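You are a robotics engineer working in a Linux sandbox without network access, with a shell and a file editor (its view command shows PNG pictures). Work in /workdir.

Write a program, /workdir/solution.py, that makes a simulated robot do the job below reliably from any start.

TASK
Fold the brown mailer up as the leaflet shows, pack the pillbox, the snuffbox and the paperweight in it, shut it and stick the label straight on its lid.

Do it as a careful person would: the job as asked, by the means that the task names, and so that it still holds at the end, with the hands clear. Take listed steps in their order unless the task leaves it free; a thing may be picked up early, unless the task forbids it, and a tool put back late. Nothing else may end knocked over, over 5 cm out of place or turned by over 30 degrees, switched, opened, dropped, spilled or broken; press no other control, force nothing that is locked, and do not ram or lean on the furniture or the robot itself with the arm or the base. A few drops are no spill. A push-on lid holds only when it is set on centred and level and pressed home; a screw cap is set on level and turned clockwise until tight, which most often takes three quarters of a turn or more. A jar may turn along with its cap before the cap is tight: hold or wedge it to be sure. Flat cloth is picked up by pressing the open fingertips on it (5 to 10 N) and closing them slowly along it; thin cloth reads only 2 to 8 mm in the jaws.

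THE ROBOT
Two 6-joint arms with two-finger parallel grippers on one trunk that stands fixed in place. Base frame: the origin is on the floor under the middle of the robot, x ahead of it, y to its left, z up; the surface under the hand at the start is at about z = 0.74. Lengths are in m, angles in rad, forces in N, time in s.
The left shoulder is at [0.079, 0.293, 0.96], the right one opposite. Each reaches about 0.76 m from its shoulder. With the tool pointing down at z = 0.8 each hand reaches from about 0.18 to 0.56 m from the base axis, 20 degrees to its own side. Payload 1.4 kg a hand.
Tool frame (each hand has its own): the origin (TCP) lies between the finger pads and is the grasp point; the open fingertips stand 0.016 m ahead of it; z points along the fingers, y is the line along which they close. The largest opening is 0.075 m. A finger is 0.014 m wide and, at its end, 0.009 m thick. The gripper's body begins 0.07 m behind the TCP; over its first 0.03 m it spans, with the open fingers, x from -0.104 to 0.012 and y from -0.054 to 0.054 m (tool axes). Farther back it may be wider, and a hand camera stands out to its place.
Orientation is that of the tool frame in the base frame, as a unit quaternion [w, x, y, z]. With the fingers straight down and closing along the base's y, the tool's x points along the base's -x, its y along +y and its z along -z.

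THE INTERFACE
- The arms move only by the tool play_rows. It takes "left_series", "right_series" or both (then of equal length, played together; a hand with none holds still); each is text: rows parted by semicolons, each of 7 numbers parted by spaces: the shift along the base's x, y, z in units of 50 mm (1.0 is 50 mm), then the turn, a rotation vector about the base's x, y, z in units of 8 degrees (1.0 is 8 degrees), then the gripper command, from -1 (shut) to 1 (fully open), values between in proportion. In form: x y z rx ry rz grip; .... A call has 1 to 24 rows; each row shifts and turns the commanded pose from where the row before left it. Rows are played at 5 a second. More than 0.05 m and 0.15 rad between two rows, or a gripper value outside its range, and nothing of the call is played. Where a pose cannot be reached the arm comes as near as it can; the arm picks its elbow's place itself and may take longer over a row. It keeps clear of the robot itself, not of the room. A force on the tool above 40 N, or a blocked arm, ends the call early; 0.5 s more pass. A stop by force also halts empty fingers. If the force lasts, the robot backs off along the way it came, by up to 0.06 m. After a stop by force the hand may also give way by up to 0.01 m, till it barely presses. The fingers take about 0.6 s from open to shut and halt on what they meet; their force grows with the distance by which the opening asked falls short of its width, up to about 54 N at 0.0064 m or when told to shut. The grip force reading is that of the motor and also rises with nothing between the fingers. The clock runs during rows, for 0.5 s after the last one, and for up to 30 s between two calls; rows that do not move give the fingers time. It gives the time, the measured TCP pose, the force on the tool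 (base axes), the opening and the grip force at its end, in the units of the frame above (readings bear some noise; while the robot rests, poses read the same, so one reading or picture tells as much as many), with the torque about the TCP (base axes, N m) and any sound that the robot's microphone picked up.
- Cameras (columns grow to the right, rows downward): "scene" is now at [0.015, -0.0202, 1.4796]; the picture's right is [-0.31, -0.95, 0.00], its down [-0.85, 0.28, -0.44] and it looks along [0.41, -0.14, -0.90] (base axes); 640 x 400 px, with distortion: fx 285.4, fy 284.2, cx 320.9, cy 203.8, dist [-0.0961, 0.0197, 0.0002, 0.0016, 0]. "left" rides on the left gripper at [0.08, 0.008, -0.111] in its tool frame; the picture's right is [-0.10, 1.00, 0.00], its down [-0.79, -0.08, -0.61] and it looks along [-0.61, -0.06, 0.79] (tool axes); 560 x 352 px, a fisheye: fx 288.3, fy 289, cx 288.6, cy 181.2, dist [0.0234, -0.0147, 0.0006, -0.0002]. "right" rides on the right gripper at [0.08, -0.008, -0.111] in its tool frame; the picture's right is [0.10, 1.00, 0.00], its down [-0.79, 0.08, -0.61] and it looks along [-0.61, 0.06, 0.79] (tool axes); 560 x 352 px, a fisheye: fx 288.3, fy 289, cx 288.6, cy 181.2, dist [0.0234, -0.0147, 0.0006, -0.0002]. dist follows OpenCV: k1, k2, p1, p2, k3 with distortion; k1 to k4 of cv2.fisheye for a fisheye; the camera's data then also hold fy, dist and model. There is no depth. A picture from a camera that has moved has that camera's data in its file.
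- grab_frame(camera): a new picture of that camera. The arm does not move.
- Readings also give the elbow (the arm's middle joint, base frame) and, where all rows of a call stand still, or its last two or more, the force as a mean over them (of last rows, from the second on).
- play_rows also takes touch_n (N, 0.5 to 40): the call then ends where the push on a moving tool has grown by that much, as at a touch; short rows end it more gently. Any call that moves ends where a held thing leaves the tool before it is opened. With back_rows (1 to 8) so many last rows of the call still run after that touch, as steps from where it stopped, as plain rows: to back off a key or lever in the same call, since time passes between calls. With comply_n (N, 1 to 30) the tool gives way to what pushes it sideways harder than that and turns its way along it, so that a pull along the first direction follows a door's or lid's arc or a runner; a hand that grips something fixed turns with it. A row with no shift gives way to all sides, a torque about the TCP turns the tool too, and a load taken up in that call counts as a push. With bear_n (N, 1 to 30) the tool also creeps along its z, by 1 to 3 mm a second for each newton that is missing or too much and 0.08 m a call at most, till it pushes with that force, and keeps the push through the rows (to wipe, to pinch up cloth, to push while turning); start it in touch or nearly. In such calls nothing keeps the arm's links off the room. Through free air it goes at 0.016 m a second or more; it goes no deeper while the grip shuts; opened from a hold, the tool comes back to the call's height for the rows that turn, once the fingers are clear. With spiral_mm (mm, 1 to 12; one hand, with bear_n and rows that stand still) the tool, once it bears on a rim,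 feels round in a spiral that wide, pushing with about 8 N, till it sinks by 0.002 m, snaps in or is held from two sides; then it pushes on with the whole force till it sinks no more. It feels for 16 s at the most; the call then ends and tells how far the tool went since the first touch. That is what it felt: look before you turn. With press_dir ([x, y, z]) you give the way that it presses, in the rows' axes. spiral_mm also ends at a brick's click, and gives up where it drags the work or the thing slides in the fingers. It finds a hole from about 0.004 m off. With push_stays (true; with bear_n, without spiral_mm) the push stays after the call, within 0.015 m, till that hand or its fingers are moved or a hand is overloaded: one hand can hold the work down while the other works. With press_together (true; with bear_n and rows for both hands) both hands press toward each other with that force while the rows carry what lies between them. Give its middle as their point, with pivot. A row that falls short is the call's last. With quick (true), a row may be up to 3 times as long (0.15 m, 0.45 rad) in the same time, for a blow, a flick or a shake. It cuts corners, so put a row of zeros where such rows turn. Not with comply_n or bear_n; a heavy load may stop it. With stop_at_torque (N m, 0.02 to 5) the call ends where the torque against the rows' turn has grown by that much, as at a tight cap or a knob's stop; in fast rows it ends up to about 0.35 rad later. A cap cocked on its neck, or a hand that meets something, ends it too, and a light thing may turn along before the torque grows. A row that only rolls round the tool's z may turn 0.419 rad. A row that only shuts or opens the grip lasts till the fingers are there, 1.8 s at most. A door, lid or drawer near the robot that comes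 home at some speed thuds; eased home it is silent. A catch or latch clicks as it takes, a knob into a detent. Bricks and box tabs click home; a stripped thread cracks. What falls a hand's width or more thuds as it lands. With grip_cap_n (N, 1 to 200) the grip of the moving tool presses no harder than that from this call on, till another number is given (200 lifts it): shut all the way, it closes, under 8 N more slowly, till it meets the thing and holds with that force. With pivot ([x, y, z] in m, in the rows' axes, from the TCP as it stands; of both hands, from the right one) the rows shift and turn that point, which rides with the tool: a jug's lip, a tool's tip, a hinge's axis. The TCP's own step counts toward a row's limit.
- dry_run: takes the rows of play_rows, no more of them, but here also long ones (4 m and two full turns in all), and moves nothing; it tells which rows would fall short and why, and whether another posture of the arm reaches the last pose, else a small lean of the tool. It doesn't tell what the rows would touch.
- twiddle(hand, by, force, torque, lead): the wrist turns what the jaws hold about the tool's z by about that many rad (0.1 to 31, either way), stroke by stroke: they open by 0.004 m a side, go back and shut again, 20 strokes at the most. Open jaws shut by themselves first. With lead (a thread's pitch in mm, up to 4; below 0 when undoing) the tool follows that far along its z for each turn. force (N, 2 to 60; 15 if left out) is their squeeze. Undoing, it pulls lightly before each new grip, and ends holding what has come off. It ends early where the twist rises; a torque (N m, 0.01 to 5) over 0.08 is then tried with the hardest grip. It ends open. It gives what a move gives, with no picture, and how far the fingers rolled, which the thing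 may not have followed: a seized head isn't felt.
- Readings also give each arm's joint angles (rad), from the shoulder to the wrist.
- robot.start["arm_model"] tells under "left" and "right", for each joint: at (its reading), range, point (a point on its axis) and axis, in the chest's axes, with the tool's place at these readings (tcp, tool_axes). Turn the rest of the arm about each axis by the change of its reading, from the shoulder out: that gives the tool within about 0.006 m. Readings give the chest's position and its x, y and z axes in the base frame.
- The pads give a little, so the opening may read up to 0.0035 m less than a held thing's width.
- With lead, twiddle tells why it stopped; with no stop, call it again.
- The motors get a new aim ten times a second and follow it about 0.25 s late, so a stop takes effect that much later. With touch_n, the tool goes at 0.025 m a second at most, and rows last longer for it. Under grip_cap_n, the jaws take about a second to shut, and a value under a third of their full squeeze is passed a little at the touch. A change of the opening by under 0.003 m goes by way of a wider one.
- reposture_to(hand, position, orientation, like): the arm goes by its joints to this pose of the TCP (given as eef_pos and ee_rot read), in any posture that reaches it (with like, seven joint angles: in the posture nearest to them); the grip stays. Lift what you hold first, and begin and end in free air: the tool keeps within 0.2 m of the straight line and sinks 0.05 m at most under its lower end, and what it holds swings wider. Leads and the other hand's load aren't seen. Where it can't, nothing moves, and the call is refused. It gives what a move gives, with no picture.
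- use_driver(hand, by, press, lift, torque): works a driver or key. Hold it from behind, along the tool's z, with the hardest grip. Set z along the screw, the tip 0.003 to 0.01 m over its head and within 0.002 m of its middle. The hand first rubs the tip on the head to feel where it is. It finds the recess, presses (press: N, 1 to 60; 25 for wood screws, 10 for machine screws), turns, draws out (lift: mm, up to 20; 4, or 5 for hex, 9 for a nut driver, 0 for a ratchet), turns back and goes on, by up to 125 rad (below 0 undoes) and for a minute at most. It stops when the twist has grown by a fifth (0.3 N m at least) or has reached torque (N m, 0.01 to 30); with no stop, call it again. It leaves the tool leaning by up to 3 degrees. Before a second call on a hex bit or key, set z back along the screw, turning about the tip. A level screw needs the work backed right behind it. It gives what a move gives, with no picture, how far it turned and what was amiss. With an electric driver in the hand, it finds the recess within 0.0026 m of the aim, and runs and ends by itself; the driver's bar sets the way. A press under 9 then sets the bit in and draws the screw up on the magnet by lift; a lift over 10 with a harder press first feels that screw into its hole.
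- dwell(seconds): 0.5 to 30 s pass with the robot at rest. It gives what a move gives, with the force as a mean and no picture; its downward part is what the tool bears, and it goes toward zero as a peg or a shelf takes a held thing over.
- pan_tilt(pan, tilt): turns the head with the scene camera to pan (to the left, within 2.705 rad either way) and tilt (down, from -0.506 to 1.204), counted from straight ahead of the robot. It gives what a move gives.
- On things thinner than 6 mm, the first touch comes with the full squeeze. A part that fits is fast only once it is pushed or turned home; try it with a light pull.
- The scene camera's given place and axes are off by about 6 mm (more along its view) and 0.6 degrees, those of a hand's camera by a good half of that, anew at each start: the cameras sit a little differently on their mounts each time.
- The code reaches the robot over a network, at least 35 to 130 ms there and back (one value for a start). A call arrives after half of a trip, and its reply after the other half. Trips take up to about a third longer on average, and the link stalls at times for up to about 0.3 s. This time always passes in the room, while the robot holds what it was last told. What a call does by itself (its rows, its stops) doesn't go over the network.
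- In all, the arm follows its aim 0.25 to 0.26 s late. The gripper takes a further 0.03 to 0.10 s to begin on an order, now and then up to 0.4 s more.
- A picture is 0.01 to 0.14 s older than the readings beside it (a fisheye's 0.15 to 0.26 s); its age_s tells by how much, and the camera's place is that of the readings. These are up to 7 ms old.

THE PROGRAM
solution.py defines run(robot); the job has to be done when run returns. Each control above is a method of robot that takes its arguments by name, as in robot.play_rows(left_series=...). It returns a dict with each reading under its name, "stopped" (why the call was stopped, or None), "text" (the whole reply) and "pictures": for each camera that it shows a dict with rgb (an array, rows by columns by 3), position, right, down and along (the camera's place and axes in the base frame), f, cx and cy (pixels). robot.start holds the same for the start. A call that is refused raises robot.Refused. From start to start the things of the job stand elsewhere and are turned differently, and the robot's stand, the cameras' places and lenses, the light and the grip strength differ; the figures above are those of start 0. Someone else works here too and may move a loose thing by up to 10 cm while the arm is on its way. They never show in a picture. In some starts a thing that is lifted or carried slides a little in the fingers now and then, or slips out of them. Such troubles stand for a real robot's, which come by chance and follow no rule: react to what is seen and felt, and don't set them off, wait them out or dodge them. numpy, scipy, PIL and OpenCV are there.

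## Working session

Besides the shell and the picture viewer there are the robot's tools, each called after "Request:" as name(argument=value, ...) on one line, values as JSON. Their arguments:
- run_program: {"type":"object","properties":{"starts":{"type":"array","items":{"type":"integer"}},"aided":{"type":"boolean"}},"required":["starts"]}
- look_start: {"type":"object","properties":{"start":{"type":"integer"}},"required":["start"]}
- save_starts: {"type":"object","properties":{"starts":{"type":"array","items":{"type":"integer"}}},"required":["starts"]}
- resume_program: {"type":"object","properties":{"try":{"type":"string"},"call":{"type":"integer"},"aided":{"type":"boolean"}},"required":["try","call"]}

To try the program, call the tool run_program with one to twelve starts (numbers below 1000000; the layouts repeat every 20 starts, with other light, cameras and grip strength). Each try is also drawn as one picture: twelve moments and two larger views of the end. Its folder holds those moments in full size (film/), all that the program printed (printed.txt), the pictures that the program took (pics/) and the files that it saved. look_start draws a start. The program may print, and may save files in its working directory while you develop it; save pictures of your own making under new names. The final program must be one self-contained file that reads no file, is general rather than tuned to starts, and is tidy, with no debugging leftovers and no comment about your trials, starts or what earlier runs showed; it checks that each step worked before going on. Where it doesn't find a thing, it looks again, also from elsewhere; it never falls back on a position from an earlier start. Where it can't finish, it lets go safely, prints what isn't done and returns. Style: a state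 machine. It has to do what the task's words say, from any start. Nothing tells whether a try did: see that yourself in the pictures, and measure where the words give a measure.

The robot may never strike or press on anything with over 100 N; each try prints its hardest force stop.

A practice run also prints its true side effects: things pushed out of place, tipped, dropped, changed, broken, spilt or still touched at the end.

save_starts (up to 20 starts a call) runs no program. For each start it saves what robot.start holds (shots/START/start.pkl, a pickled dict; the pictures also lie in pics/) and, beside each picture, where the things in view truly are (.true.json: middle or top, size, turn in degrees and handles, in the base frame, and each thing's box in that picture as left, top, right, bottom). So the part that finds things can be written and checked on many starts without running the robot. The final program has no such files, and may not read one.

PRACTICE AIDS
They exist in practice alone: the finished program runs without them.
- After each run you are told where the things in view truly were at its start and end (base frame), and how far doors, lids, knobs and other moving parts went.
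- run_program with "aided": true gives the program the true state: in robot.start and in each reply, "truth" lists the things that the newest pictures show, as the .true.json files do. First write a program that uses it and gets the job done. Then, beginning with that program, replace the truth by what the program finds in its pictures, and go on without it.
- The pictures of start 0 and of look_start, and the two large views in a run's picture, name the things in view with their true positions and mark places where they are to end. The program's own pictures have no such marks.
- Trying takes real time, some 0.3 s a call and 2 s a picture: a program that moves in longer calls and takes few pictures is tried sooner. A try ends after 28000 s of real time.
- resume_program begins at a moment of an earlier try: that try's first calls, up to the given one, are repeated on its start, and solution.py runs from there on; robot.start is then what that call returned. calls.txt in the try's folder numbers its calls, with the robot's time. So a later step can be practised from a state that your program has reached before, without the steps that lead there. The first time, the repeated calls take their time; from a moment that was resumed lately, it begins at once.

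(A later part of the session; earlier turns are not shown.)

```bash
cd /workdir; cat src/c0_model.py src/c_blank.py src/d_calib.py src/e_moves.py src/j_zeyes.py
```

```text
# -------------------------------------------------------------- the mailer

# The mailer's frame lies under the middle of its floor: u towards the lid, v to the left, z up.
CARD = 2.8
WALL_U, LID_U, TUCK_U = 51.5, 106.1, 206.1
EAR_V, WING_V, OUTER_V, TOP_V, INNER_V, TIP_V = 94.9, 87.0, 98.4, 153.3, 160.1, 213.9

Panel = namedtuple('Panel', 'parent hinge axis outline')


def make_panels():
    """Each panel as it lies in the flat blank (mm); a positive angle folds it up."""
    def mirrored(half):
        return half + [(u, -v) for u, v in half[::-1]]

    panels = {
        'floor': (None, (0, 0), EX, mirrored([(WALL_U, OUTER_V), (-WALL_U, OUTER_V)])),
        'front': ('floor', (-WALL_U, 0), EY, mirrored([(-WALL_U, EAR_V), (-106.7, EAR_V)])),
        'back': ('floor', (WALL_U, 0), -EY, mirrored([(LID_U, EAR_V), (WALL_U, EAR_V)])),
        'lid': ('back', (LID_U, 0), -EY, mirrored([(TUCK_U, WING_V), (LID_U, WING_V)])),
        'tuck': ('lid', (TUCK_U, 0), -EY, mirrored([(256.2, 61), (250, 77), (235, 82.9), (TUCK_U, 82.9)]))}
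    ear = [(104.5, EAR_V), (103.6, 118.7), (88.6, 142.9), (55, 142.9), (55, EAR_V)]
    sided = {
        'front ear': ('front', EAR_V, [(-u, v) for u, v in ear[::-1]]),
        'back ear': ('back', EAR_V, ear),
        'wing': ('lid', WING_V, [(200, WING_V), (184.5, 133.6), (152.3, 133.6), (132.4, 121.2), (116, 105), (108.5, WING_V)]),
        'outer': ('floor', OUTER_V, [(52.9, OUTER_V), (52.9, TOP_V), (-52.9, TOP_V), (-52.9, OUTER_V)]),
        'top': ('outer', TOP_V, [(49, TOP_V), (49, INNER_V), (-49, INNER_V), (-49, TOP_V)]),
        'inner': ('top', INNER_V, [(48.9, INNER_V), (46.3, TIP_V), (-46.3, TIP_V), (-48.9, INNER_V)])}
    for hand, side in SIDE.items():
        for name, (parent, hinge, outline) in sided.items():
            parent = f'{hand} {parent}' if parent in sided else parent
            panels[f'{hand} {name}'] = (parent, (0, side * hinge), side * EX, [(u, side * v) for u, v in outline[::side]])
    return {name: Panel(parent, np.r_[hinge, CARD / 2] * MM, axis, np.c_[outline, [CARD / 2] * len(outline)] * MM)
            for name, (parent, hinge, axis, outline) in panels.items()}


PANELS = make_panels()


class Mailer:
    """Where the mailer stands and how far each of its hinges is folded (degrees)."""

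    def __init__(self, pose, angles=()):
        self.pose = pose
        self.angles = dict.fromkeys(PANELS, 0.0) | dict(angles)

    def __getitem__(self, name):
        return self.angles[name]

    def folded(self, angles):
        return Mailer(self.pose, self.angles | angles)

    def side(self, hand):
        return Side(self.pose, hand)

    def panel_poses(self):
        """For each panel, the placement that takes it from the flat blank to where it is."""
        poses = {None: self.pose}
        for name, panel in PANELS.items():
            R = about(panel.axis, self[name])
            poses[name] = poses[panel.parent] * Pose(panel.hinge - R @ panel.hinge, R)
        del poses[None]
        return poses


# ---------------------------------------------------------- the flat blank


BLANK_EDGES = [[(256.2, 0), (256.2, 61)], [(235, 82.9), (211, 82.9)],
               [(198.9, 91), (184.5, 133.6), (152.3, 133.6), (132.4, 121.2)],
               [(104.5, 99), (103.6, 118.7), (88.6, 142.9), (58, 142.9)],
               [(48.9, 158), (46.3, 213.9), (13, 213.9)], [(-13, 213.9), (-46.3, 213.9), (-48.9, 158)],
               [(-58, 142.9), (-88.6, 142.9), (-103.6, 118.7), (-104.5, 99)], [(-106.7, 93), (-106.7, 13)]]
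BLANK_HALF = [(256, 68), (242, 83), (207, 85), (199, 88), (184, 134), (152, 134), (108, 96), (104, 119), (89, 143),
              (53, 143), (49, 154), (46, 214), (-46, 214), (-49, 154), (-53, 143), (-89, 143), (-104, 119), (-107, 95)]
BLANK_SHAPE = np.array(BLANK_HALF + [(u, -v) for u, v in BLANK_HALF[::-1]]) * MM


def blank_outline():
    """Points along the blank's cut edges, with their outward directions."""
    points, outward = [], []
    for chain in BLANK_EDGES:
        chain = np.array(chain, float)
        for a, b in zip(chain, chain[1:]):
            count, along = int(np.linalg.norm(b - a) / 4), unit(b - a)
            for t in (np.arange(count) + 0.5) / count:
                u, v = a + t * (b - a)
                points += [(u, v, 0), (u, -v, 0)]
                outward += [(along[1], -along[0], 0), (along[1], along[0], 0)]
    return np.array(points) * MM, np.array(outward)


def search_blank(view, around, reach, yaws):
    """The level pose near `around` at which the blank's shape fits the picture best, and how well."""
    cell, half = 0.003, 0.29
    size = int(2 * half / cell)
    ticks = np.arange(-reach - half, reach + half, cell)
    grid = np.stack([*np.meshgrid(around.p[0] + ticks, around.p[1] + ticks), np.full((len(ticks),) * 2, TABLE_Z)], -1)
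    evidence = view.sample(view.card * 1.0 - view.table, view.project(grid))
    best = (-np.inf, None)
    for yaw in yaws:
        shape = np.zeros((size, size), np.uint8)
        corners = (BLANK_SHAPE @ about(EZ, yaw)[:2, :2].T + half) / cell
        cv2.fillPoly(shape, [np.round(corners * 8).astype(np.int32)], 1, shift=3)
        rim = cv2.dilate(shape, np.ones((17, 17), np.uint8))
        scores = cv2.matchTemplate(evidence, 2.0 * shape.astype(np.float32) - rim, cv2.TM_CCORR) / rim.sum()
        _, score, _, (column, row) = cv2.minMaxLoc(scores)
        if score > best[0]:
            best = score, Pose.level(around.p[0] - reach + column * cell, around.p[1] - reach + row * cell, yaw)
    return best[1], best[0]


def card_edges(view, pixels, normals, reach):
    """Along each normal, the offset at which card gives way to table, and whether it does."""
    offsets = np.arange(-reach - 4, reach + 4.1, 0.5)
    spots = pixels[:, None] + offsets[:, None] * normals[:, None]
    warmth, red = view.sample(view.warmth, spots, np.nan), view.sample(view.red, spots, np.nan)
    fits = (red[:, :-12] > 0.025) & (red[:, :-12] < 0.17) & (red[:, 12:] < -0.05)
    strength = np.where(fits, warmth[:, 4:-8] - warmth[:, 8:-4] - 0.3 * np.abs(offsets[6:-6]), -np.inf)
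    first = np.nan_to_num(strength, nan=-np.inf).argmax(axis=1)
    window = np.take_along_axis(warmth, first[:, None] + np.arange(13), axis=1)
    share = (window - window[:, -1:]) / np.maximum(window[:, :1] - window[:, -1:], 1)
    found = offsets[first] + 0.5 * (share.sum(axis=1) - 0.5)
    return found, fits.any(axis=1) & np.isfinite(found)


def camera_from_blank(view, blank, camera, reaches=(12, 8, 5, 3, 3), spread=(0.02, 0.06)):
    """The camera's pose by the flat blank's outline, with the weight matrix of that measure."""
    points, outward = blank_outline()
    points, outward = blank.apply(points), outward @ blank.R.T
    facing = ((camera.p - points) * outward).sum(axis=1) > 0
    points[:, 2] += np.where(facing, 0.5 * MM, 2.1 * MM)
    step, spread = np.zeros(6), np.repeat(spread, 3)
    for reach in reaches:
        pose = camera.nudged(step)
        pixels, normals = view.normals(points, np.cross(outward, EZ), pose)
        normals *= np.sign(((view.project(points + MM * outward, pose) - pixels) * normals).sum(axis=1))[:, None]
        offsets, seen = card_edges(view, pixels, normals, reach)
        if seen.sum() < 70:
            return None, None
        found = (pixels + offsets[:, None] * normals)[seen]

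        def residuals(s):
            misses = ((view.project(points[seen], camera.nudged(s)) - found) * normals[seen]).sum(axis=1)
            return np.r_[misses, s / spread * 0.5]

        fit = least_squares(residuals, step, loss='cauchy', f_scale=reach / 6, x_scale=spread)
        step = fit.x
    if np.median(np.abs(fit.fun[:-6])) > 0.4:
        return None, None
    doubt = np.linalg.inv(fit.jac.T @ fit.jac / 0.25) + np.diag([0.0005] * 3 + [0.001] * 3) ** 2
    return camera.nudged(step), np.linalg.cholesky(np.linalg.inv(doubt)).T


# ------------------------------------------------------------- calibration

PARK = {'left': Pose((0.24, 0.40, 0.97), DOWN), 'right': Pose((0.24, -0.40, 0.97), DOWN)}
CALIBRATION_VIEWS = [(0, 0, 0, 0.30), (45, 25, -90, 0.27), (90, 0, 0, 0.29), (70, 30, 180, 0.25),
                     (0, 30, -90, 0.25), (-60, 30, -120, 0.26), (-70, 10, -90, 0.28), (20, 15, 150, 0.27)]


def park(rig):
    rig.play({hand: rig.swing(hand, PARK[hand]) for hand in HANDS})


def looking_at(hand, target, yaw, lean, towards, distance):
    """The tip pose that has the target in its camera's view; angles are given for the right hand."""
    R = attitude(-SIDE[hand] * yaw, lean, -SIDE[hand] * towards)
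    return Pose(target - R @ (np.array([-0.42, 0, 0.907]) * distance + (0.08, 0, -0.127)), R)


def calibrate_hand(rig, hand, blank):
    """Find an arm's errors and its camera's mount by looking at the flat blank from several sides."""
    arm, views = rig.arms[hand], []
    target = blank.apply((0.05, 0.04 * SIDE[hand], 0))
    target[0] = np.clip(target[0], 0.35, 0.42)
    for spec in CALIBRATION_VIEWS:
        pose = looking_at(hand, target, *spec)
        pose.p[0] = max(pose.p[0], 0.28)
        if arm.room(pose) < 0:
            continue
        rig.play({hand: rig.swing(hand, pose, OPENING)})
        view = rig.look(hand, steady=True)
        views.append(view)
        seen, _ = search_blank(view, blank, 0.045, blank.yaw + np.arange(-8, 9, 2))
        camera, weight = camera_from_blank(view, blank, blank * seen.inverse() * view.pose)
        if camera is not None:
            arm.sightings.append((view.joints, camera, weight))
            arm.calibrate()
    arm.mount = fit_mount(views, arm.given_mount)
    if len(arm.sightings) < 5 or arm.calibrate().max() > 3:
        arm.forget()


# ------------------------------------------------------------ basic moves

class Side:
    """The mailer's frame as one hand sees it, in mm: u towards the lid, w out to that hand's side, z up.

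    An attitude is (yaw, lean along u, lean along w), in degrees; yaw 90 has the hand's camera outwards.
    A fourth angle, if given, pitches the hand so placed towards the lid.
    """

    def __init__(self, box, hand):
        self.box, self.hand, self.sign = box, hand, SIDE[hand]

    def pose(self, point, att):
        yaw, ahead, out, pitch = (*att, 0)[:4]
        axes = attitude(-self.sign * yaw, np.hypot(ahead, out), np.degrees(np.arctan2(self.sign * out, ahead)))
        return self.box * Pose(np.multiply(point, (MM, self.sign * MM, MM)), about(EY, pitch) @ axes)

    def vector(self, parts):
        return self.box.R @ np.multiply(parts, (1, self.sign, 1))

    def wrench(self, push, lever=(0, 0, 0)):
        """Force and torque at the tip point for a push that acts `lever` away from it."""
        return np.r_[self.vector(push), np.cross(self.vector(lever) * MM, self.vector(push))]

    def leg(self, point, att, push=(0, 0, 0), gap=None):
        return Leg(self.pose(point, att), None if gap is None else gap * MM, self.wrench(push))

    def reach(self, att, direction):
        """How far the shut, rounded fingertips stand out from the tip point in this direction."""
        x, y, z = self.pose((0, 0, 0), att).R.T @ self.vector(direction)
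        return 2 * abs(x) + 4.5 * abs(y) + 3 * (1 - z)

    def local(self, point):
        return self.box.local(point) * (1, self.sign, 1) / MM


def tilted(yaw, lean):
    """The attitude of a hand that leans towards its camera, so that its two fingertips stay level."""
    return yaw, -lean * cosd(yaw), lean * sind(yaw)


def hold_down(rig, side, point, att, force=24.0, gap=0, height=70):
    """Press on the card with the fingertips."""
    point, push = np.array(point, float), -force * EZ if np.isscalar(force) else force
    rows = rig.swing(side.hand, side.pose(point + height * EZ, att), gap * MM)
    rows += rig.line(side.hand, [side.leg(point + 12 * EZ, att)], after=rows[-1])
    rows += rig.line(side.hand, [side.leg(point, att), side.leg(point, att, push)], 0.04, after=rows[-1])
    return rig.play({side.hand: rows})


def let_up(rig, hand, shift):
    """Rows that take the push off and draw the hand back."""
    return rig.line(hand, [Leg(None, push=NO_PUSH), rig.aimed(hand).shifted(shift)], 0.12)


def stroke(rig, hand, legs, speed=0.06, spin=35.0):
    """Move one hand through legs while the other, if it holds the card down, takes up its sideways push."""
    rows = {hand: rig.line(hand, legs, speed, spin)}
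    holder, before = rig.row[OTHER[hand]], rig.row[hand].push[:3]
    if holder.push[2] < -5:
        lever = rig.aimed(hand).p - rig.aimed(OTHER[hand]).p
        change = [row.push[:3] - before for row in rows[hand]]
        rows[OTHER[hand]] = [holder._replace(push=holder.push - np.r_[0.35 * c[:2], 0, 0, 0, 0.45 * np.cross(lever, c)[2]]) for c in change]
    return rig.play(rows)


def slide(rig, box, goal, u, w, z=-1):
    """Clamp the mailer by two opposite edges or walls between the hands and slide it to the goal."""
    step, legs, above = box.step_to(goal), {}, {}
    count, down = 1 + int(abs(step[5]) / 0.15), -1.5 * EZ * (z < 0)
    for hand in HANDS:
        way = [Side(box.nudged(step * k / count), hand) for k in range(count + 1)]
        first, last = way[0], way[-1]
        att = max(((yaw, ahead, 8 if z < 0 else 16) for ahead in (0, -8, 8, -15, 15) for yaw in (8, 0, 16)),
                  key=lambda att: min(0.02, rig.room(hand, [first.pose((u, w + 15, z), att), last.pose((u, w + 15, z), att)])))
        above[hand] = rig.swing(hand, first.pose((u, w + 15, z + 71), att), 0)
        clamps = [side.leg((u, w + 5, z), att, down - 5 * EY) for side in way]
        rubs = [np.r_[1.5 * unit(b.pose.p - a.pose.p + 1e-9), 0, 0, 0] for a, b in zip(clamps, clamps[1:])]
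        legs[hand] = [first.leg((u, w + 15, z + 11), att), first.leg((u, w + 13, z), att, down), clamps[0]]
        legs[hand] += [clamp._replace(push=clamp.push + rub) for clamp, rub in zip(clamps, rubs[:1] + rubs)]
        legs[hand] += [clamps[-1], last.leg((u, w + 8, z + 1), att), last.leg((u, w + 18, z + 5), att), last.leg((u, w + 20, z + 61), att)]
    rig.play(above)
    return rig.play(rig.together(legs, 0.05))


def shove(rig, box, goal):
    """Push the card away from the robot by the foot of its raised back wall."""
    att, first, last = (90, -38, 10), Side(box, 'right'), Side(goal, 'right')
    foot = np.array([WALL_U - first.reach(att, EX), 0, 14])
    rows = rig.swing('right', first.pose(foot + (-50, 20, 70), att), 0)
    rows += rig.line('right', [first.pose(foot - 12 * EX, att)], after=rows[-1])
    rows += rig.line('right', [first.pose(foot, att), last.pose(foot, att)], 0.04, after=rows[-1])
    rows += rig.line('right', [last.pose(foot + (-50, 20, 70), att)], after=rows[-1])
    rig.play({'left': rig.swing('left', PARK['left'])})
    return rig.play({'right': rows})


# ------------------------------------------------------------------ looking

def watch_pose(box, hand):
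    """A pose from which a hand's camera has the whole mailer in view."""
    level = Pose.level(max(box.p[0], 0.345), box.p[1], np.clip(box.yaw, -8, 8))
    return Side(level, hand).pose((-70, 160, 220), (25, -8, 22))


class Eyes:
    """Finds the things of the job in the cameras' pictures."""

    def __init__(self, rig):
        self.rig = rig

    def find_blank(self, attempt):
        """The flat blank's pose by the scene camera, which is set right by it."""
        rig = self.rig
        rig.robot.pan_tilt(pan=(0, -0.25, 0.25, 0)[attempt % 4 - 1], tilt=1.12)
        view = rig.look('scene')
        blank, fit = search_blank(view, Pose.level(0.32, 0, 0), 0.27, np.arange(-48, 49, 4))
        for reaches in ((12, 8, 5, 3), (4, 3, 3)):
            camera, _ = camera_from_blank(view, blank, view.pose, reaches, (0.02, 0.03))
            if camera is None:
                return None
            seen = view.pose * camera.inverse() * blank
            blank = Pose.level(*view.on_level(view.project(seen.p)[None], TABLE_Z)[0, :2], seen.yaw)
        camera, _ = camera_from_blank(view, blank, view.pose, (4, 3, 3), (0.006, 0.01))
        if camera is None:
            return None
        rig.scene_error = rig.scene_error * view.pose.inverse() * camera
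        return blank

    def watch(self, box):
        """Pictures of the mailer from both hands and the head."""
        rig = self.rig
        rig.play({hand: rig.swing(hand, watch_pose(box, hand), OPENING) for hand in HANDS})
        return [rig.look('scene'), rig.look('left', steady=True), rig.look('right')]
```

```bash
cd /workdir; cat src/k_job.py dev/harness.py
```

```text
# -------------------------------------------------------- the state machine

FOLDING_X, BOXING_X, SHUTTING_X, LABELLING_YAW = 0.30, 0.412, 0.385, 30
FEEDER_REACH = 0.315
STRIP = ('outer', 'top', 'inner')


class Job:
    """Each state checks its goal against the latest survey, acts if it isn't met, and names the next state."""

    def __init__(self, robot):
        self.rig = Rig(robot)
        self.eyes = Eyes(self.rig)
        self.attempts = Counter()
        self.to_do = ['fold the mailer', 'pack the things', 'shut the mailer', 'stick the label']
        self.mailer, self.label, self.hold, self.middle = None, None, None, 0.0
        self.spots, self.locked, self.straightened = {}, set(), False

    def run(self, state=None):
        state = state or self.find_blank
        while state:
            state = state()

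    def attempt(self, what, most):
        self.attempts[what] += 1
        if self.attempts[what] > most:
            raise Failure(f'could not {what}')

    def survey(self, expected=None):
        """Look at the mailer again; `expected` names the hinges that were just worked on, with their likely angles."""
        self.mailer = self.eyes.survey(self.mailer, expected or {})

    def site(self, x, yaw=0):
        return Pose.level(x, self.middle, yaw)

    def border(self):
        return max(self.middle, self.mailer.pose.p[1] - 0.01)

    def stands_at(self, goal, along=0.012, across=0.02, turned=4):
        step = goal.step_to(self.mailer.pose)
        return abs(step[0]) < along and abs(step[1]) < across and abs(np.degrees(step[5])) < turned

    # ------------------------------------------------------- getting ready

    def find_blank(self):
        self.attempt('find the flat mailer', 4)
        park(self.rig)
        blank = self.eyes.find_blank(self.attempts['find the flat mailer'])
        if blank is None:
            return self.find_blank
        self.mailer = Mailer(blank)
        return self.calibrate

    def calibrate(self):
        for hand in HANDS:
            if not self.rig.arms[hand].sightings:
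                self.attempt(f'calibrate the {hand} hand', 3)
                calibrate_hand(self.rig, hand, self.mailer.pose)
                park(self.rig)
                blank = self.eyes.find_blank(1)
                if blank is None or np.linalg.norm(blank.step_to(self.mailer.pose)[[0, 1, 5]] * (1, 1, 0.2)) > 0.004:
                    self.rig.arms[hand].forget()
                    return self.find_blank
                return self.calibrate
        return self.find_label

    def find_label(self):
        self.attempt('find the label', 4)
        self.label = self.eyes.find_label(self.attempts['find the label'])
        if self.label is None:
            return self.find_label
        self.rig.feeder = self.label * Pose((0.0453, 0, -FEEDER_SIZE[2] / 2))
        self.middle = max(0.0, self.rig.feeder.apply(lattice((-60, 60), (-59, 59), 0))[:, 1].max() + FEEDER_REACH)
        return self.clear_table

    def clear_table(self):
        """Set aside the things that stand where the mailer is to be folded."""
        self.spots = self.eyes.find_things(self.mailer)
        crowding = [name for name, spot in self.spots.items() if in_the_way(spot.p, self.border())]
        if not crowding:
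            self.survey()
            return self.centre_blank
        self.attempt('clear the table', 9)
        self.shift_thing(max(crowding, key=lambda name: self.spots[name].p[1]))
        return self.clear_table

    def take_thing(self, name, packing):
        """Pick a thing up after a close look at it, and tell how it is held."""
        others = [spot.p for other, spot in self.spots.items() if other != name]
        for _ in range(3):
            grasp = choose_grasp(self.rig, name, self.spots[name], others, packing)
            if grasp is None:
                return None
            before, spot = self.spots[name], self.eyes.look_closely(name, self.spots[name], grasp)
            if spot is None:
                return None
            self.spots[name] = spot
            if np.linalg.norm(spot.p - before.p) < 0.008:
                grasp = choose_grasp(self.rig, name, spot, others, packing) if name == 'snuffbox' else grasp
                return grasp if grasp and pick(self.rig, spot.p, grasp) else None
        return None

    def shift_thing(self, name):
        grasp = self.take_thing(name, False)
        if grasp:
            goal = choose_aside(self.rig, name, grasp, self.border(), [spot.p for other, spot in self.spots.items() if other != name])
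            carry(self.rig, grasp, [goal.shifted(0.036 * EZ), goal])
        self.rig.move('left', [self.rig.aimed('left') * Pose((0, 0, -0.04))], 0.12)

    def centre_blank(self):
        if self.stands_at(self.site(FOLDING_X + 0.004)):
            return self.lift_back_wall
        self.attempt('slide the blank into place', 5)
        slide(self.rig, self.mailer.pose, self.site(FOLDING_X), 72, 143)
        self.survey()
        return self.centre_blank

    # --------------------------------------------------------------- folding

    def lift_back_wall(self):
        if self.mailer['back'] > 16:
            return self.raise_back_wall
        self.attempt('lift the back wall', 6)
        lift_back(self.rig, self.mailer)
        self.survey({'back': 26, 'lid': 0, 'right wing': 0})
        return self.centre_blank if self.mailer['back'] < 4 else self.lift_back_wall

    def raise_back_wall(self):
        if self.mailer['back'] > 74:
            return self.make_room
        self.attempt('raise the back wall', 4)
        press_back(self.rig, self.mailer)
        self.survey({'back': 85, 'lid': 0, 'tuck': 0, 'left back ear': -20, 'right back ear': -20})
        return self.raise_back_wall

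    def make_room(self):
        """Move the mailer away from the robot, so that a hand fits in front of it."""
        goal = self.site(BOXING_X)
        if self.stands_at(goal, 0.014, 0.025, 6):
            return self.lift_front_wall
        self.attempt('push the mailer away', 4)
        if self.stands_at(self.site(FOLDING_X), 0.04, 0.025, 6):
            shove(self.rig, self.mailer.pose, self.mailer.pose.shifted((goal.p[0] + 0.006 - self.mailer.pose.p[0], 0, 0)))
        else:
            slide(self.rig, self.mailer.pose, goal, -72, 143)
        self.survey()
        return self.make_room

    def lift_front_wall(self):
        if self.mailer['front'] > 36:
            return self.raise_front_wall
        self.attempt('lift the front wall', 4)
        lift_front(self.rig, self.mailer)
        self.survey({'front': 50, 'back': self.mailer['back']})
        return self.make_room if self.mailer['front'] < 4 else self.lift_front_wall

    def raise_front_wall(self):
        if self.mailer['front'] > 77:
            return self.fold_ears
        self.attempt('raise the front wall', 4)
        press_front(self.rig, self.mailer)
        self.survey({'front': 86, 'left front ear': -15, 'right front ear': -15})
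        return self.raise_front_wall

    def fold_ears(self):
        for hand in ('right', 'left'):
            walls = [wall for wall in ('back', 'front') if self.mailer[f'{hand} {wall} ear'] < 74]
            if walls:
                self.attempt(f'fold the {hand} ears', 4)
                fold_ears(self.rig, self.mailer, hand, walls)
                self.survey({f'{hand} {wall} ear': 86 for wall in walls})
                return self.fold_ears
        return self.fold_sides

    def fold_sides(self):
        hand = next((hand for hand in ('right', 'left') if hand not in self.locked), None)
        if hand is None:
            self.to_do.remove('fold the mailer')
            return self.pack_things
        rig, side, strip = self.rig, self.mailer.side(hand), [f'{hand} {name}' for name in STRIP]
        outer, top, inner = (self.mailer[name] for name in strip)
        self.attempt(f'roll in the {hand} wall', 10)
        hold_floor(rig, self.mailer.side(OTHER[hand]))
        if not self.straightened:
            self.straightened = True
            nudge_walls(rig, side, self.mailer['back'])
            expected = {'front': 87, 'back': 88}
        elif outer > 24:
            roll_side(rig, side, top + inner > 80)
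            lock_side(rig, side)
            self.survey(dict(zip(strip, (90, 86, 94))))
            if self.mailer[strip[0]] > 82 and self.mailer[strip[1]] + self.mailer[strip[2]] > 165:
                self.locked.add(hand)
            return self.fold_sides
        elif 2 * outer + top + inner > 8:
            raise_side(rig, side)
            expected = dict(zip(strip, (42, 23, 2)))
        else:
            crease_side(rig, side)
            expected = dict(zip(strip, (1, 18, 2)))
        leave_floor(rig, self.mailer.side(OTHER[hand]))
        self.survey(expected)
        return self.fold_sides

    # --------------------------------------------------------------- packing

    def pack_things(self):
        if not self.stands_at(self.site(BOXING_X), 0.02, 0.03, 8):
            self.attempt('set the box straight for packing', 4)
            drag_box(self.rig, self.mailer.pose, self.site(BOXING_X))
            self.survey()
            return self.pack_things
        self.spots = self.eyes.find_things(self.mailer)
        left_out = [name for name, spot in self.spots.items() if not inside(spot.p, self.mailer.pose)]
        if not left_out:
            self.to_do.remove('pack the things')
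            return self.place_box
        name = left_out[0]
        self.attempt(f'pack the {name}', 6)
        if choose_grasp(self.rig, name, self.spots[name], [self.spots[other].p for other in left_out[1:]], True):
            grasp = self.take_thing(name, True)
            if grasp:
                pack(self.rig, name, grasp, self.mailer.pose)
        else:
            self.shift_thing(name)
        self.survey()
        return self.pack_things

    # -------------------------------------------------------------- shutting

    def place_box(self):
        goal = Pose.level(SHUTTING_X, max(0.0, self.middle - 0.09), 0)
        if self.stands_at(goal, 0.012, 0.02, 5):
            return self.fold_wings
        self.attempt('set the box straight for shutting', 6)
        drag_box(self.rig, self.mailer.pose, goal)
        self.survey()
        return self.place_box

    def fold_wings(self):
        for hand in HANDS:
            if self.mailer[f'{hand} wing'] < 60:
                self.attempt(f'fold the {hand} wing', 3)
                block_box(self.rig, self.mailer.side(OTHER[hand]))
                fold_wing(self.rig, self.mailer.side(hand), self.mailer['back'] + self.mailer['lid'] / 2)
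                unblock_box(self.rig, self.mailer.side(OTHER[hand]))
                self.survey({f'{hand} wing': 86, 'lid': self.mailer['lid']})
                return self.fold_wings
        return self.fold_tuck

    def fold_tuck(self):
        if self.mailer['tuck'] > 32:
            return self.shut_lid
        self.attempt('fold the tuck', 3)
        fold_tuck(self.rig, self.mailer.side('right'), self.mailer['back'] + self.mailer['lid'] * 0.65)
        self.survey({'tuck': 50, 'lid': self.mailer['lid']})
        return self.fold_tuck

    def shut_lid(self):
        if self.mailer['back'] + self.mailer['lid'] > 175:
            self.to_do.remove('shut the mailer')
            return self.turn_box
        self.attempt('shut the lid', 3)
        shut_lid(self.rig, self.mailer.side('right'))
        self.survey({'lid': 90, 'tuck': 88})
        return self.shut_lid

    # ------------------------------------------------------------- labelling

    def turn_box(self):
        goal = Pose.level(0.415, 0, LABELLING_YAW)
        if self.stands_at(goal):
            return self.take_label
        self.attempt('turn the box for the label', 4)
        slide(self.rig, self.mailer.pose, goal, 0, 100, 32)
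        self.survey()
        return self.turn_box

    def take_label(self):
        self.attempt('take the label', 4)
        park(self.rig)
        self.label = self.eyes.look_at_label(self.label)
        self.hold = choose_hold(self.rig, self.label, self.mailer.pose)
        if self.hold is None:
            raise Failure('could not reach the label')
        take_label(self.rig, self.label, self.hold)
        return self.stick_label

    def stick_label(self):
        rig, box = self.rig, self.mailer.pose
        rig.play({'right': rig.swing('right', label_pose(label_place(box), self.hold._replace(pitch=LAY_PITCH), 8, 70))})
        lay_label(rig, box, self.hold)
        rig.play({'right': rig.swing('right', PARK['right'])})
        press_label(rig, box)
        self.survey()
        self.to_do.remove('stick the label')
        park(rig)
        return None


# ---- DEV HARNESS
import pickle, os, time, traceback, inspect, sys, types
np.set_printoptions(linewidth=200, suppress=True, precision=1)
TRUE_NAME={'front':'front wall','back':'back wall','lid':'lid','tuck':'tuck flap'}
CENTRE={'front':(-78.9,0),'back':(78.9,0),'lid':(156.2,0),'tuck':(230.2,0)}
for _h in HANDS:
    for _a,_b,_c in (('front ear','front ear',(-77.7,117.3)),('back ear','back ear',(77.7,117.3)),('wing','lid wing',(157,106.8)),('outer','outer wall',(0,126)),('top','wall top',(0,156.8)),('inner','inner wall',(0,187))):
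        TRUE_NAME[_h+' '+_a]=_h+' '+_b; CENTRE[_h+' '+_a]=(_c[0],_c[1]*SIDE[_h])
CFG=dict(truth=True,stop=None,resume=None,snap=True)
_LOG=[None]
def log(*a):
    if _LOG[0] is None: _LOG[0]=open(CFG.get('log','log.txt'),'w')
    print(*a,file=_LOG[0],flush=True)
class Spy:
    def __init__(s, robot, n=0):
        s.r=robot; s.start=robot.start; s.Refused=robot.Refused; s.n=n; s.truth={}; s.now={}; s.clock=0; s.take(robot.start)
    def take(s,r):
        s.clock=r.get('clock',s.clock)
        if r.get('truth'):
            s.now={t['name'].replace('brown mailer ',''):t for t in r['truth']}
            for k in ('brown mailer','label feeder','label','pillbox','snuffbox','paperweight'):
                if k in s.now and k in s.truth and k!='label':
                    d=np.linalg.norm(np.subtract(s.now[k]['centre'],s.truth[k]['centre']))
                    if d>0.02: log('   MOVED',k,'%d mm'%(d*1000),s.now[k]['centre'],s.now[k]['yaw'],s.now[k]['tilt'],'call',s.n)
            s.truth.update(s.now)
    def __getattr__(s, name):
        def call(**k):
            s.n+=1
            r=getattr(s.r,name)(**k)
            if name!='dry_run': s.take(r)
            if name in('play_rows','dwell'):
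                ex=[l for l in r['text'].split('\n') if l and not l.startswith(('left_','right_','clock','chest','head','left joints','right joints','stops so far'))]
                if ex or r['stopped']: log('   [call %d]'%s.n,r['stopped'],ex)
            return r
        return call
def _mkpose(p,R): return Pose(p,R)
_m=types.ModuleType('devmod'); _m._mkpose=_mkpose; _mkpose.__module__='devmod'; sys.modules['devmod']=_m
Pose.__reduce__=lambda s:(_mkpose,(s.p,s.R))
def short(n): return ''.join({'right':'R','left':'L','outer':'o','inner':'i','top':'t','front':'F','back':'B','ear':'e','wing':'w'}.get(w,w) for w in n.split())
def fmt_angles(a,hide=()): return ' '.join('%s=%d'%(short(n),round(v)) for n,v in a.items() if abs(v)>=1 and n not in hide)
def true_angles(T): return {n:T[k]['now'] for n,k in TRUE_NAME.items() if k in T}
def true_mailer(T,now=None):
    now=now or T; A=true_angles(T); P=Mailer(Pose(),A).panel_poses()
    pairs=[(P[n].apply(np.r_[CENTRE[n],1.4]*MM),now[k]['centre']) for n,k in TRUE_NAME.items() if k in now and ('wing' not in n and n not in('lid','tuck') and 'ear' not in n or abs(A.get('back',0))<1)]
    if 'brown mailer' in now: pairs+=[(np.zeros(3),now['brown mailer']['centre'])]*2
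    if len(pairs)<3: return None
    a,b=(np.array(x)[:,:2] for x in zip(*pairs)); a0,b0=a-a.mean(0),b-b.mean(0)
    yaw=np.degrees(np.arctan2((a0[:,0]*b0[:,1]-a0[:,1]*b0[:,0]).sum(),(a0*b0).sum()))
    if np.sqrt((a0**2).sum())<0.1 and 'brown mailer' in now: yaw=now['brown mailer']['yaw']+90
    return Mailer(Pose.level(*(b.mean(0)-about(EZ,yaw)[:2,:2]@a.mean(0)),yaw),A)
def fmt_pose(p): return '(%.1f %.1f %.1f)'%(p.p[0]*1000,p.p[1]*1000,p.yaw)
def status(rig,hide=()):
    s=rig.robot; m=true_mailer(s.truth,s.now)
    return fmt_angles(true_angles(s.truth),hide)+(' | '+fmt_pose(m.pose)+(' t%d'%s.now['brown mailer']['tilt'] if s.now.get('brown mailer',{}).get('tilt') else '') if m else '')
def pack_view(v): return dict(rgb=v.rgb,focal=v.focal,centre=v.centre,dist=v.dist,fisheye=v.fisheye,pose=(v.pose.p,v.pose.R),name=v.name)
def unpack_view(d): return View(dict(rgb=d['rgb'],f=d['focal'][0],fy=d['focal'][1],cx=d['centre'][0]+.5,cy=d['centre'][1]+.5,dist=d['dist'],model='fisheye' if d['fisheye'] else ''),Pose(*d['pose']),d['name'])
JOB=[None]
def snap(rig,views,tag,**kw):
    if CFG['snap']:
        pickle.dump(dict(views=[pack_view(v) for v in views],truth=rig.robot.truth,now=rig.robot.now,off=getattr(JOB[0],'off',Pose()),
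        hands={h:(rig.tip(h).p,rig.tip(h).R,rig.opening(h),rig.joints(h)) for h in HANDS},**kw),open('snap_%04d_%s.pkl'%(rig.robot.n,tag),'wb'))
def unsnap(path):
    d=pickle.load(open(path,'rb'))
    if 'views' in d: d['views']=[unpack_view(v) for v in d['views']]
    else: d['views']=[unpack_view(d)]
    return d
def checkpoint(job,state):
    rig=job.rig; r=dict(rig.__dict__); r.pop('robot'); r.pop('play',None); r['reply']={k:v for k,v in rig.reply.items() if k!='pictures'}
    r['row']={h:tuple(x) for h,x in rig.row.items()}; r['arms']={h:a.__dict__ for h,a in rig.arms.items()}
    j={k:v for k,v in job.__dict__.items() if k not in('rig','eyes')}
    j['mailer']=job.mailer and (job.mailer.pose,job.mailer.angles); j['hold']=job.hold and tuple(job.hold)
    pickle.dump(dict(rig=r,job=j,n=rig.robot.n,state=state,truth=rig.robot.truth),open('ck_%d.pkl'%rig.robot.n,'wb'))
def restore(robot,path):
    d=pickle.load(open(path,'rb')); rig=Rig.__new__(Rig); rig.__dict__.update(d['rig'])
    for h in HANDS:
        a=Arm.__new__(Arm); a.__dict__.update(rig.arms[h]); rig.arms[h]=a
    rig.row={h:Row(*r) for h,r in rig.row.items()}; rig.robot=Spy(robot,d['n']); rig.robot.truth=d['truth']|rig.robot.truth
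    if robot.start.get('clock',0)>0:
        old,rig.reply=rig.reply,robot.start
        for h in HANDS:
            off=np.linalg.norm(np.subtract(old[h+'_eef_pos'],rig.reply[h+'_eef_pos']))
            if off>0.003: print('REPLAY OFF',h,off); rig.settle(h)
    job=Job(types.SimpleNamespace(start=d['start'])) if 'start' in d else Job.__new__(Job)
    job.__dict__.update(DEFAULTS); job.__dict__.update(d['job']); job.rig=rig; job.eyes=Eyes(rig)
    job.mailer=job.mailer and Mailer(*job.mailer); job.hold=job.hold and Hold(*job.hold)
    return job,d['state']
DEFAULTS={}
def watch_plays(job):
    rig=job.rig; orig=rig.play
    def play(rows,*a,**k):
        ok=orig(rows,*a,**k); f=sys._getframe(1)
        while f.f_code.co_name in('move','grip','stroke','play'): f=f.f_back
        box=job.mailer.pose if job.mailer else Pose()
        log('  %3d %s:%d'%(rig.robot.n,f.f_code.co_name,f.f_lineno-f.f_code.co_firstlineno),'' if ok else 'STOP',
            *['%s%s d%s g%d'%(h[0],Side(box,h).local(rig.tip(h).p).round().astype(int),(Side(box,h).local(rig.aimed(h).p)-Side(box,h).local(rig.tip(h).p)).round().astype(int),rig.opening(h)*1000) for h in rows],'|',status(rig,HIDE[0]))
        return ok
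    rig.play=play
HIDE=[()]
def true_spots(rig):
    T=rig.robot.truth; off=getattr(JOB[0],'off',Pose())
    return {n:off*Pose.level(*T[n]['centre'][:2],T[n]['yaw'],T[n]['foot_top_z'][0]) for n in THINGS if n in T}
def true_label(rig):
    t=rig.robot.truth['label']; return getattr(JOB[0],'off',Pose())*Pose.level(*t['centre'][:2],t['yaw']+90,LABEL_Z)
class TrueEyes(Eyes):
    def find_blank(s,attempt):
        rig=s.rig; est=Eyes.find_blank(s,attempt); rig.scene_error=Pose()
        v=rig.look('scene'); b=true_mailer(rig.robot.truth,rig.robot.now).pose
        log('blank',fmt_pose(b),'seen',est and fmt_pose(est))
        cam,_=camera_from_blank(v,b,v.pose,(12,8,5,3,3),(0.006,0.01))
        if cam is not None: rig.scene_error=v.pose.inverse()*cam; v.pose=cam
        snap(rig,[v],'blank'); return b
    def survey(s,mailer,expected):
        V=s.watch(mailer.pose); snap(s.rig,V,'survey',before=(mailer.pose,mailer.angles),expected=expected)
        return true_mailer(s.rig.robot.truth,s.rig.robot.now) or Mailer(mailer.pose,true_angles(s.rig.robot.truth))
    def find_things(s,mailer):
        rig=s.rig; rig.play({'right':rig.swing('right',PARK['right']),'left':rig.swing('left',looking_at('left',np.array([0.42,0.27,TABLE_Z]),0,0,0,0.36),OPENING)})
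        snap(rig,[rig.look('left',steady=True),rig.look('scene')],'things',before=(mailer.pose,mailer.angles)); return true_spots(rig)
    def look_closely(s,name,spot,grasp):
        rig=s.rig; rig.play({'left':rig.swing('left',grasp_pose(spot.p,grasp)*Pose((0,0,-0.07)),OPENING)})
        snap(rig,[rig.look('left',steady=True)],'close',name=name); return true_spots(rig)[name]
    def find_label(s,attempt):
        rig=s.rig; rig.play({'right':rig.swing('right',looking_at('right',np.array([0.40,-0.37,LABEL_Z]),0,0,0,0.30),OPENING)})
        snap(rig,[rig.look('right',steady=True),rig.look('scene')],'feeder'); return true_label(rig)
    def look_at_label(s,label):
        rig=s.rig; rig.play({'right':rig.swing('right',looking_at('right',label.p,label.yaw,0,0,0.19),OPENING)})
        snap(rig,[rig.look('right',steady=True)],'label'); return true_label(rig)
def run(robot):
    t0=time.time(); state='find_blank'
    if CFG['resume']: job,state=restore(robot,CFG['resume']); state=CFG.get('state',state)
    else: job=Job(Spy(robot))
    JOB[0]=job
    if CFG['truth']: job.eyes=TrueEyes(job.rig)
    if 'eyes' in CFG: job.eyes=CFG['eyes'](job.rig)
    watch_plays(job); rig=job.rig; last=None; trail=[]
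    try:
        if 'before' in CFG: CFG['before'](job)
        while state and state!=CFG['stop']:
            if rig.robot.n!=last: checkpoint(job,state)
            last=rig.robot.n
            if len(job.locked)==2: HIDE[0]=[n for n in PANELS if 'ear' in n or n.split()[-1] in STRIP]
            nxt=getattr(job,state)()
            if rig.robot.n!=last:
                log('== %s from call %d t=%d real=%d:'%(state,last,rig.robot.clock,time.time()-t0),status(rig)); trail.append(state)
            state=nxt and nxt.__name__
        checkpoint(job,state)
        if 'after' in CFG: CFG['after'](job)
    except Failure as e: print('FAILURE',state,e); log('FAILURE',state,e)
    except Exception: print(traceback.format_exc()[-500:]); log(traceback.format_exc())
    print('end at',state,'t=%d real=%d cpu=%d'%(rig.robot.clock,time.time()-t0,time.process_time()),status(rig))
    print('repeats',{k:v for k,v in job.attempts.items() if v>1})
```

```bash
cd /workdir; tail -42 runs/084_start12/log.txt | cut -c1-200; echo; tail -40 runs/084_start3/log.txt | cut -c1-220; ls -la --time-style=full-iso runs/084_start3/ck_0.pkl runs/084_start3/log.txt
```

```text
  103 pick:5  l[-105  227    5] d[ 2 -3  1] g32 |  | (285.4 63.1 -27.1)
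   MOVED snuffbox 36 mm [0.294, 0.307, 0.787] -13.0 1 call 104
  104 pick:6  l[-106  227   42] d[ 2 -3  0] g32 |  | (285.4 63.1 -27.1)
   MOVED snuffbox 282 mm [0.539, 0.447, 0.783] -105.0 1 call 105
  105 carry:2  l[ 56 459  40] d[4 1 2] g32 |  | (285.3 63.3 -27.1)
   MOVED snuffbox 32 mm [0.542, 0.449, 0.751] -105.0 0 call 106
  106 carry:4  l[ 58 463   7] d[ 2 -2 -1] g32 |  | (285.3 63.3 -27.1)
  107 carry:5  l[ 57 461   5] d[ 2 -1  1] g39 |  | (285.3 63.3 -27.1)
  108 carry:6  l[ 58 462  40] d[ 2 -1  2] g39 |  | (285.3 63.3 -27.1)
  109 shift_thing:5  l[ 39 457  74] d[ 0 -1  2] g39 |  | (285.3 63.3 -27.1)
== clear_table from call 94 t=143 real=192:  | (285.3 63.3 -27.1)
  110 find_things:1  r[169 435 229] d[ 2 -2  1] g75 l[-40 213 199] d[2 0 0] g74 |  | (285.5 63.1 -27.0)
  111 look:2  l[-40 213 199] d[2 0 1] g74 |  | (285.5 63.1 -27.0)
  114 watch:3  l[-66 157 219] d[ 1 -2  1] g74 r[ 39 148 221] d[ 0 -1 -1] g75 |  | (285.3 63.3 -27.1)
  116 look:2  l[-66 157 219] d[ 1 -2  1] g74 |  | (285.3 63.3 -27.1)
== clear_table from call 109 t=150 real=207:  | (285.3 63.3 -27.1)
  119 slide:15  l[ 71 158  68] d[1 0 2] g0 r[ 72 159  70] d[ 0 -1  0] g0 |  | (285.3 63.3 -27.1)
  121 slide:16  l[-24 238  59] d[ 0 -1  1] g0 r[123  55  59] d[ 2 -1  1] g0 |  | (266.7 63.7 -16.5)
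  122 watch:3  l[-67 156 218] d[ 1 -1  2] g74 r[ 39 147 219] d[0 0 1] g75 |  | (266.6 63.7 -16.5)
  124 look:2  l[-67 156 218] d[ 1 -1  2] g74 |  | (266.6 63.7 -16.5)
== centre_blank from call 118 t=165 real=231:  | (266.6 63.7 -16.5)
  127 slide:15  l[ 71 159  69] d[ 1 -1  1] g0 r[ 73 160  69] d[-1 -2  1] g0 |  | (266.6 63.8 -16.5)
  129 slide:16  l[ 38 243  59] d[ 1 -1  1] g0 r[128  71  59] d[3 0 1] g0 |  | (263.5 56.7 -16.9)
  130 watch:3  l[-19 172 219] d[ 1 -2  1] g74 r[ 29 148 219] d[ 1 -2  1] g74 |  | (263.4 56.6 -16.9)
  132 look:2  l[-19 172 219] d[ 1 -2  1] g74 |  | (263.4 56.6 -16.9)
== centre_blank from call 126 t=180 real=252:  | (263.4 56.6 -16.9)
  135 slide:15  l[ 72 160  68] d[ 0 -2  2] g0 r[ 73 159  69] d[-1 -1  1] g0 |  | (263.5 56.6 -16.9)
  137 slide:16  l[ 36 253  59] d[ 1 -3  1] g0 r[129  62  58] d[4 0 2] g0 |  | (261.1 50.9 -17.9)
  138 watch:3  l[-18 172 218] d[ 2 -1  2] g74 r[ 33 146 220] d[ 1 -1  0] g74 |  | (261.1 50.9 -17.9)
  140 look:2  l[-18 172 218] d[ 2 -1  2] g74 |  | (261.1 50.9 -17.9)
== centre_blank from call 134 t=194 real=271:  | (261.1 50.9 -17.9)
  143 slide:15  l[ 71 159  69] d[ 1 -1  1] g0 r[ 71 159  69] d[ 1 -1  1] g0 |  | (261.1 50.9 -17.9)
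  145 slide:16  l[ 33 259  58] d[ 0 -2  2] g0 r[131  54  59] d[3 0 1] g0 |  | (259.2 43.2 -18.7)
  146 watch:3  l[-18 173 218] d[ 1 -1  2] g74 r[ 38 144 219] d[ 0 -1  1] g74 |  | (259.3 43.2 -18.8)
  148 look:2  l[-18 173 218] d[ 1 -2  2] g74 |  | (259.3 43.2 -18.8)
== centre_blank from call 142 t=209 real=291:  | (259.3 43.2 -18.8)
  151 slide:15  l[ 72 161  69] d[ 0 -3  1] g0 r[ 72 158  70] d[0 0 0] g0 |  | (259.3 43.2 -18.7)
  153 slide:16  l[ 29 268  58] d[ 0 -3  2] g0 r[131  43  59] d[3 1 1] g0 |  | (258.9 39.2 -19.3)
  154 watch:3  l[-18 173 218] d[ 1 -2  2] g74 r[ 44 143 219] d[-2 -1  1] g75 |  | (258.8 39.3 -19.3)
  156 look:2  l[-18 173 218] d[ 1 -2  2] g74 |  | (258.8 39.3 -19.3)
== centre_blank from call 150 t=224 real=311:  | (258.8 39.3 -19.3)
FAILURE centre_blank could not slide the blank into place

  443 fold_wing:13  r[ 52 114 108] d[1 0 1] g2 | F=89 B=88 lid=1 tuck=-1 Lw=84 | (388.7 2.0 1.5)
  444 fold_wing:14  r[ 35  68 114] d[ 5 -4 -5] g2 | F=89 B=88 lid=-1 tuck=-15 Lw=84 Rw=145 | (385.0 0.6 -1.2) t1
  446 fold_wing:16  r[ 27  89 110] d[-1 -3  0] g1 | F=89 B=88 lid=1 tuck=-4 Lw=84 Rw=91 | (389.0 1.4 0.6)
  447 fold_wing:17  r[-10  88 143] d[-1  0 -1] g24 | F=89 B=88 lid=1 tuck=-4 Lw=84 Rw=85 | (389.0 1.4 0.6)
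  448 unblock_box:1  l[-38 166  79] d[ 2 -2 -1] g0 | F=89 B=88 lid=1 tuck=-4 Lw=84 Rw=85 | (389.1 1.4 0.7)
  449 watch:3  l[-73 162 220] d[ 3 -2  0] g75 r[-70 160 223] d[ 0  0 -3] g75 | F=89 B=88 lid=1 tuck=-4 Lw=84 Rw=85 | (389.1 1.4 0.7)
  451 look:2  l[-73 162 220] d[ 3 -2  0] g75 | F=89 B=88 lid=1 tuck=-4 Lw=84 Rw=85 | (389.1 1.4 0.7)
== fold_wings from call 439 t=826 real=1124: F=89 B=88 lid=1 tuck=-4 LFe=89 LBe=89 Lw=84 Lo=90 Lt=81 Li=98 RFe=89 RBe=89 Rw=85 Ro=90 Rt=81 Ri=98 | (389.1 1.4 0.7)
  454 fold_tuck:11  r[ 53  36 165] d[-1 -1 -1] g43 | F=89 B=88 lid=1 tuck=-4 Lw=84 Rw=85 | (389.1 1.4 0.7)
  455 fold_tuck:12  r[ 54  36 165] d[-1 -1 -1] g1 | F=89 B=88 lid=4 tuck=2 Lw=84 Rw=84 | (390.3 1.6 0.9)
  456 fold_tuck:13  r[ 54  36 165] d[-1 -1 -1] g1 | F=89 B=88 lid=4 tuck=2 Lw=84 Rw=84 | (390.2 1.6 0.8)
  457 fold_tuck:14  r[ 47  37 155] d[-1 -2  2] g1 | F=89 B=88 lid=3 tuck=79 Lw=84 Rw=84 | (390.7 1.6 0.8)
  459 fold_tuck:16  r[ 49  37 163] d[-1 -2 -1] g1 | F=89 B=88 lid=3 tuck=44 Lw=84 Rw=84 | (389.9 2.0 0.4)
  460 fold_tuck:17  r[ 49  37 163] d[-1 -2 -1] g29 | F=89 B=88 lid=1 tuck=44 Lw=84 Rw=84 | (389.9 2.0 0.4)
  461 fold_tuck:18  r[  4  35 207] d[ 1  0 -1] g29 | F=89 B=88 lid=1 tuck=44 Lw=84 Rw=84 | (389.9 2.0 0.4)
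  462 watch:3  l[-72 161 219] d[ 2 -1  1] g75 r[-71 161 223] d[ 1 -1 -3] g74 | F=89 B=88 lid=1 tuck=44 Lw=84 Rw=84 | (389.9 2.0 0.5)
  464 look:2  l[-72 161 219] d[ 2 -1  1] g75 | F=89 B=88 lid=1 tuck=44 Lw=84 Rw=84 | (389.9 2.0 0.5)
== fold_tuck from call 453 t=849 real=1158: F=89 B=88 lid=1 tuck=44 LFe=89 LBe=89 Lw=84 Lo=90 Lt=81 Li=98 RFe=89 RBe=89 Rw=84 Ro=90 Rt=81 Ri=98 | (389.9 2.0 0.5)
  467 shut_lid:4  r[ 63   7 185] d[ 0 -2 -4] g59 | F=89 B=88 lid=2 tuck=46 Lw=84 Rw=84 | (389.9 2.0 0.4)
  469 shut_lid:5  r[-48  15  63] d[  3 -10  -4] g43 | F=91 B=91 lid=87 tuck=39 Lw=89 Rw=89 | (390.2 2.6 0.4)
  471 shut_lid:7  r[-44   7 120] d[-1 -2 -1] g43 | F=91 B=91 lid=54 tuck=40 Lw=88 Rw=88 | (390.4 3.1 0.3)
  472 watch:3  l[-72 161 219] d[ 2 -1  1] g75 r[-70 161 222] d[ 0 -1 -2] g75 | F=91 B=91 lid=54 tuck=40 Lw=88 Rw=88 | (390.4 3.2 0.3)
  474 look:2  l[-72 161 219] d[ 2 -1  1] g75 | F=91 B=91 lid=54 tuck=40 Lw=88 Rw=88 | (390.4 3.2 0.3)
== shut_lid from call 466 t=871 real=1194: F=91 B=91 lid=54 tuck=40 LFe=89 LBe=89 Lw=88 Lo=90 Lt=81 Li=98 RFe=89 RBe=89 Rw=88 Ro=90 Rt=81 Ri=98 | (390.4 3.2 0.3)
  477 shut_lid:4  r[ 62   4 183] d[ 1  1 -2] g59 | F=91 B=91 lid=54 tuck=40 Lw=88 Rw=88 | (390.4 3.2 0.3)
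   MOVED pillbox 26 mm [0.375, -0.036, 0.754] -130.0 0 call 478
  479 shut_lid:5  r[-43  10  62] d[-2 -5 -3] g43 | F=91 B=91 lid=87 tuck=38 Lw=89 Rw=89 | (367.8 8.2 -10.9)
  481 shut_lid:7  r[-43   7 122] d[-3 -2 -3] g43 | F=91 B=91 lid=54 tuck=40 Lw=88 Rw=88 | (367.8 8.2 -10.9)
  482 watch:3  l[-72 162 219] d[ 2 -2  1] g75 r[-69 162 222] d[-1 -2 -2] g75 | F=91 B=91 lid=54 tuck=40 Lw=88 Rw=88 | (367.8 8.2 -10.9)
  484 look:2  l[-72 162 219] d[ 2 -2  1] g75 | F=91 B=91 lid=54 tuck=40 Lw=88 Rw=88 | (367.8 8.1 -10.9)
== shut_lid from call 476 t=893 real=1224: F=91 B=91 lid=54 tuck=40 LFe=89 LBe=89 Lw=88 Lo=90 Lt=81 Li=98 RFe=89 RBe=89 Rw=88 Ro=90 Rt=81 Ri=98 | (367.8 8.1 -10.9)
  487 shut_lid:4  r[ 63   5 181] d[0 0 0] g58 | F=91 B=91 lid=54 tuck=40 Lw=88 Rw=88 | (367.8 8.1 -10.9)
   MOVED brown mailer 24 mm [0.348, 0.022, 0.742] -111.0 0 call 488
   MOVED snuffbox 24 mm [0.338, 0.028, 0.754] 68.0 0 call 488
  489 shut_lid:5  r[-39  12  61] d[-6 -7 -2] g43 | F=91 B=91 lid=87 tuck=38 Lw=89 Rw=89 | (347.6 22.2 -21.3)
  491 shut_lid:7  r[-43   8 121] d[-3 -3 -2] g43 | F=91 B=91 lid=54 tuck=40 Lw=88 Rw=88 | (347.2 22.8 -21.3)
  492 watch:3  l[-81 157 219] d[ 3 -1  1] g75 r[-61 163 221] d[-1  0 -1] g75 | F=91 B=91 lid=54 tuck=40 Lw=88 Rw=88 | (347.2 22.8 -21.3)
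  494 look:2  l[-81 157 219] d[ 3 -1  1] g75 | F=91 B=91 lid=54 tuck=40 Lw=88 Rw=88 | (347.2 22.8 -21.3)
== shut_lid from call 486 t=915 real=1253: F=91 B=91 lid=54 tuck=40 LFe=89 LBe=89 Lw=88 Lo=90 Lt=81 Li=98 RFe=89 RBe=89 Rw=88 Ro=90 Rt=81 Ri=98 | (347.2 22.8 -21.3)
FAILURE shut_lid could not shut the lid
-rw-r--r-- 1 agent agent  9005 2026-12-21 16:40:02.738230729 +0000 runs/084_start3/ck_0.pkl
-rw-r--r-- 1 agent agent 41670 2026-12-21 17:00:56.686323376 +0000 runs/084_start3/log.txt
```

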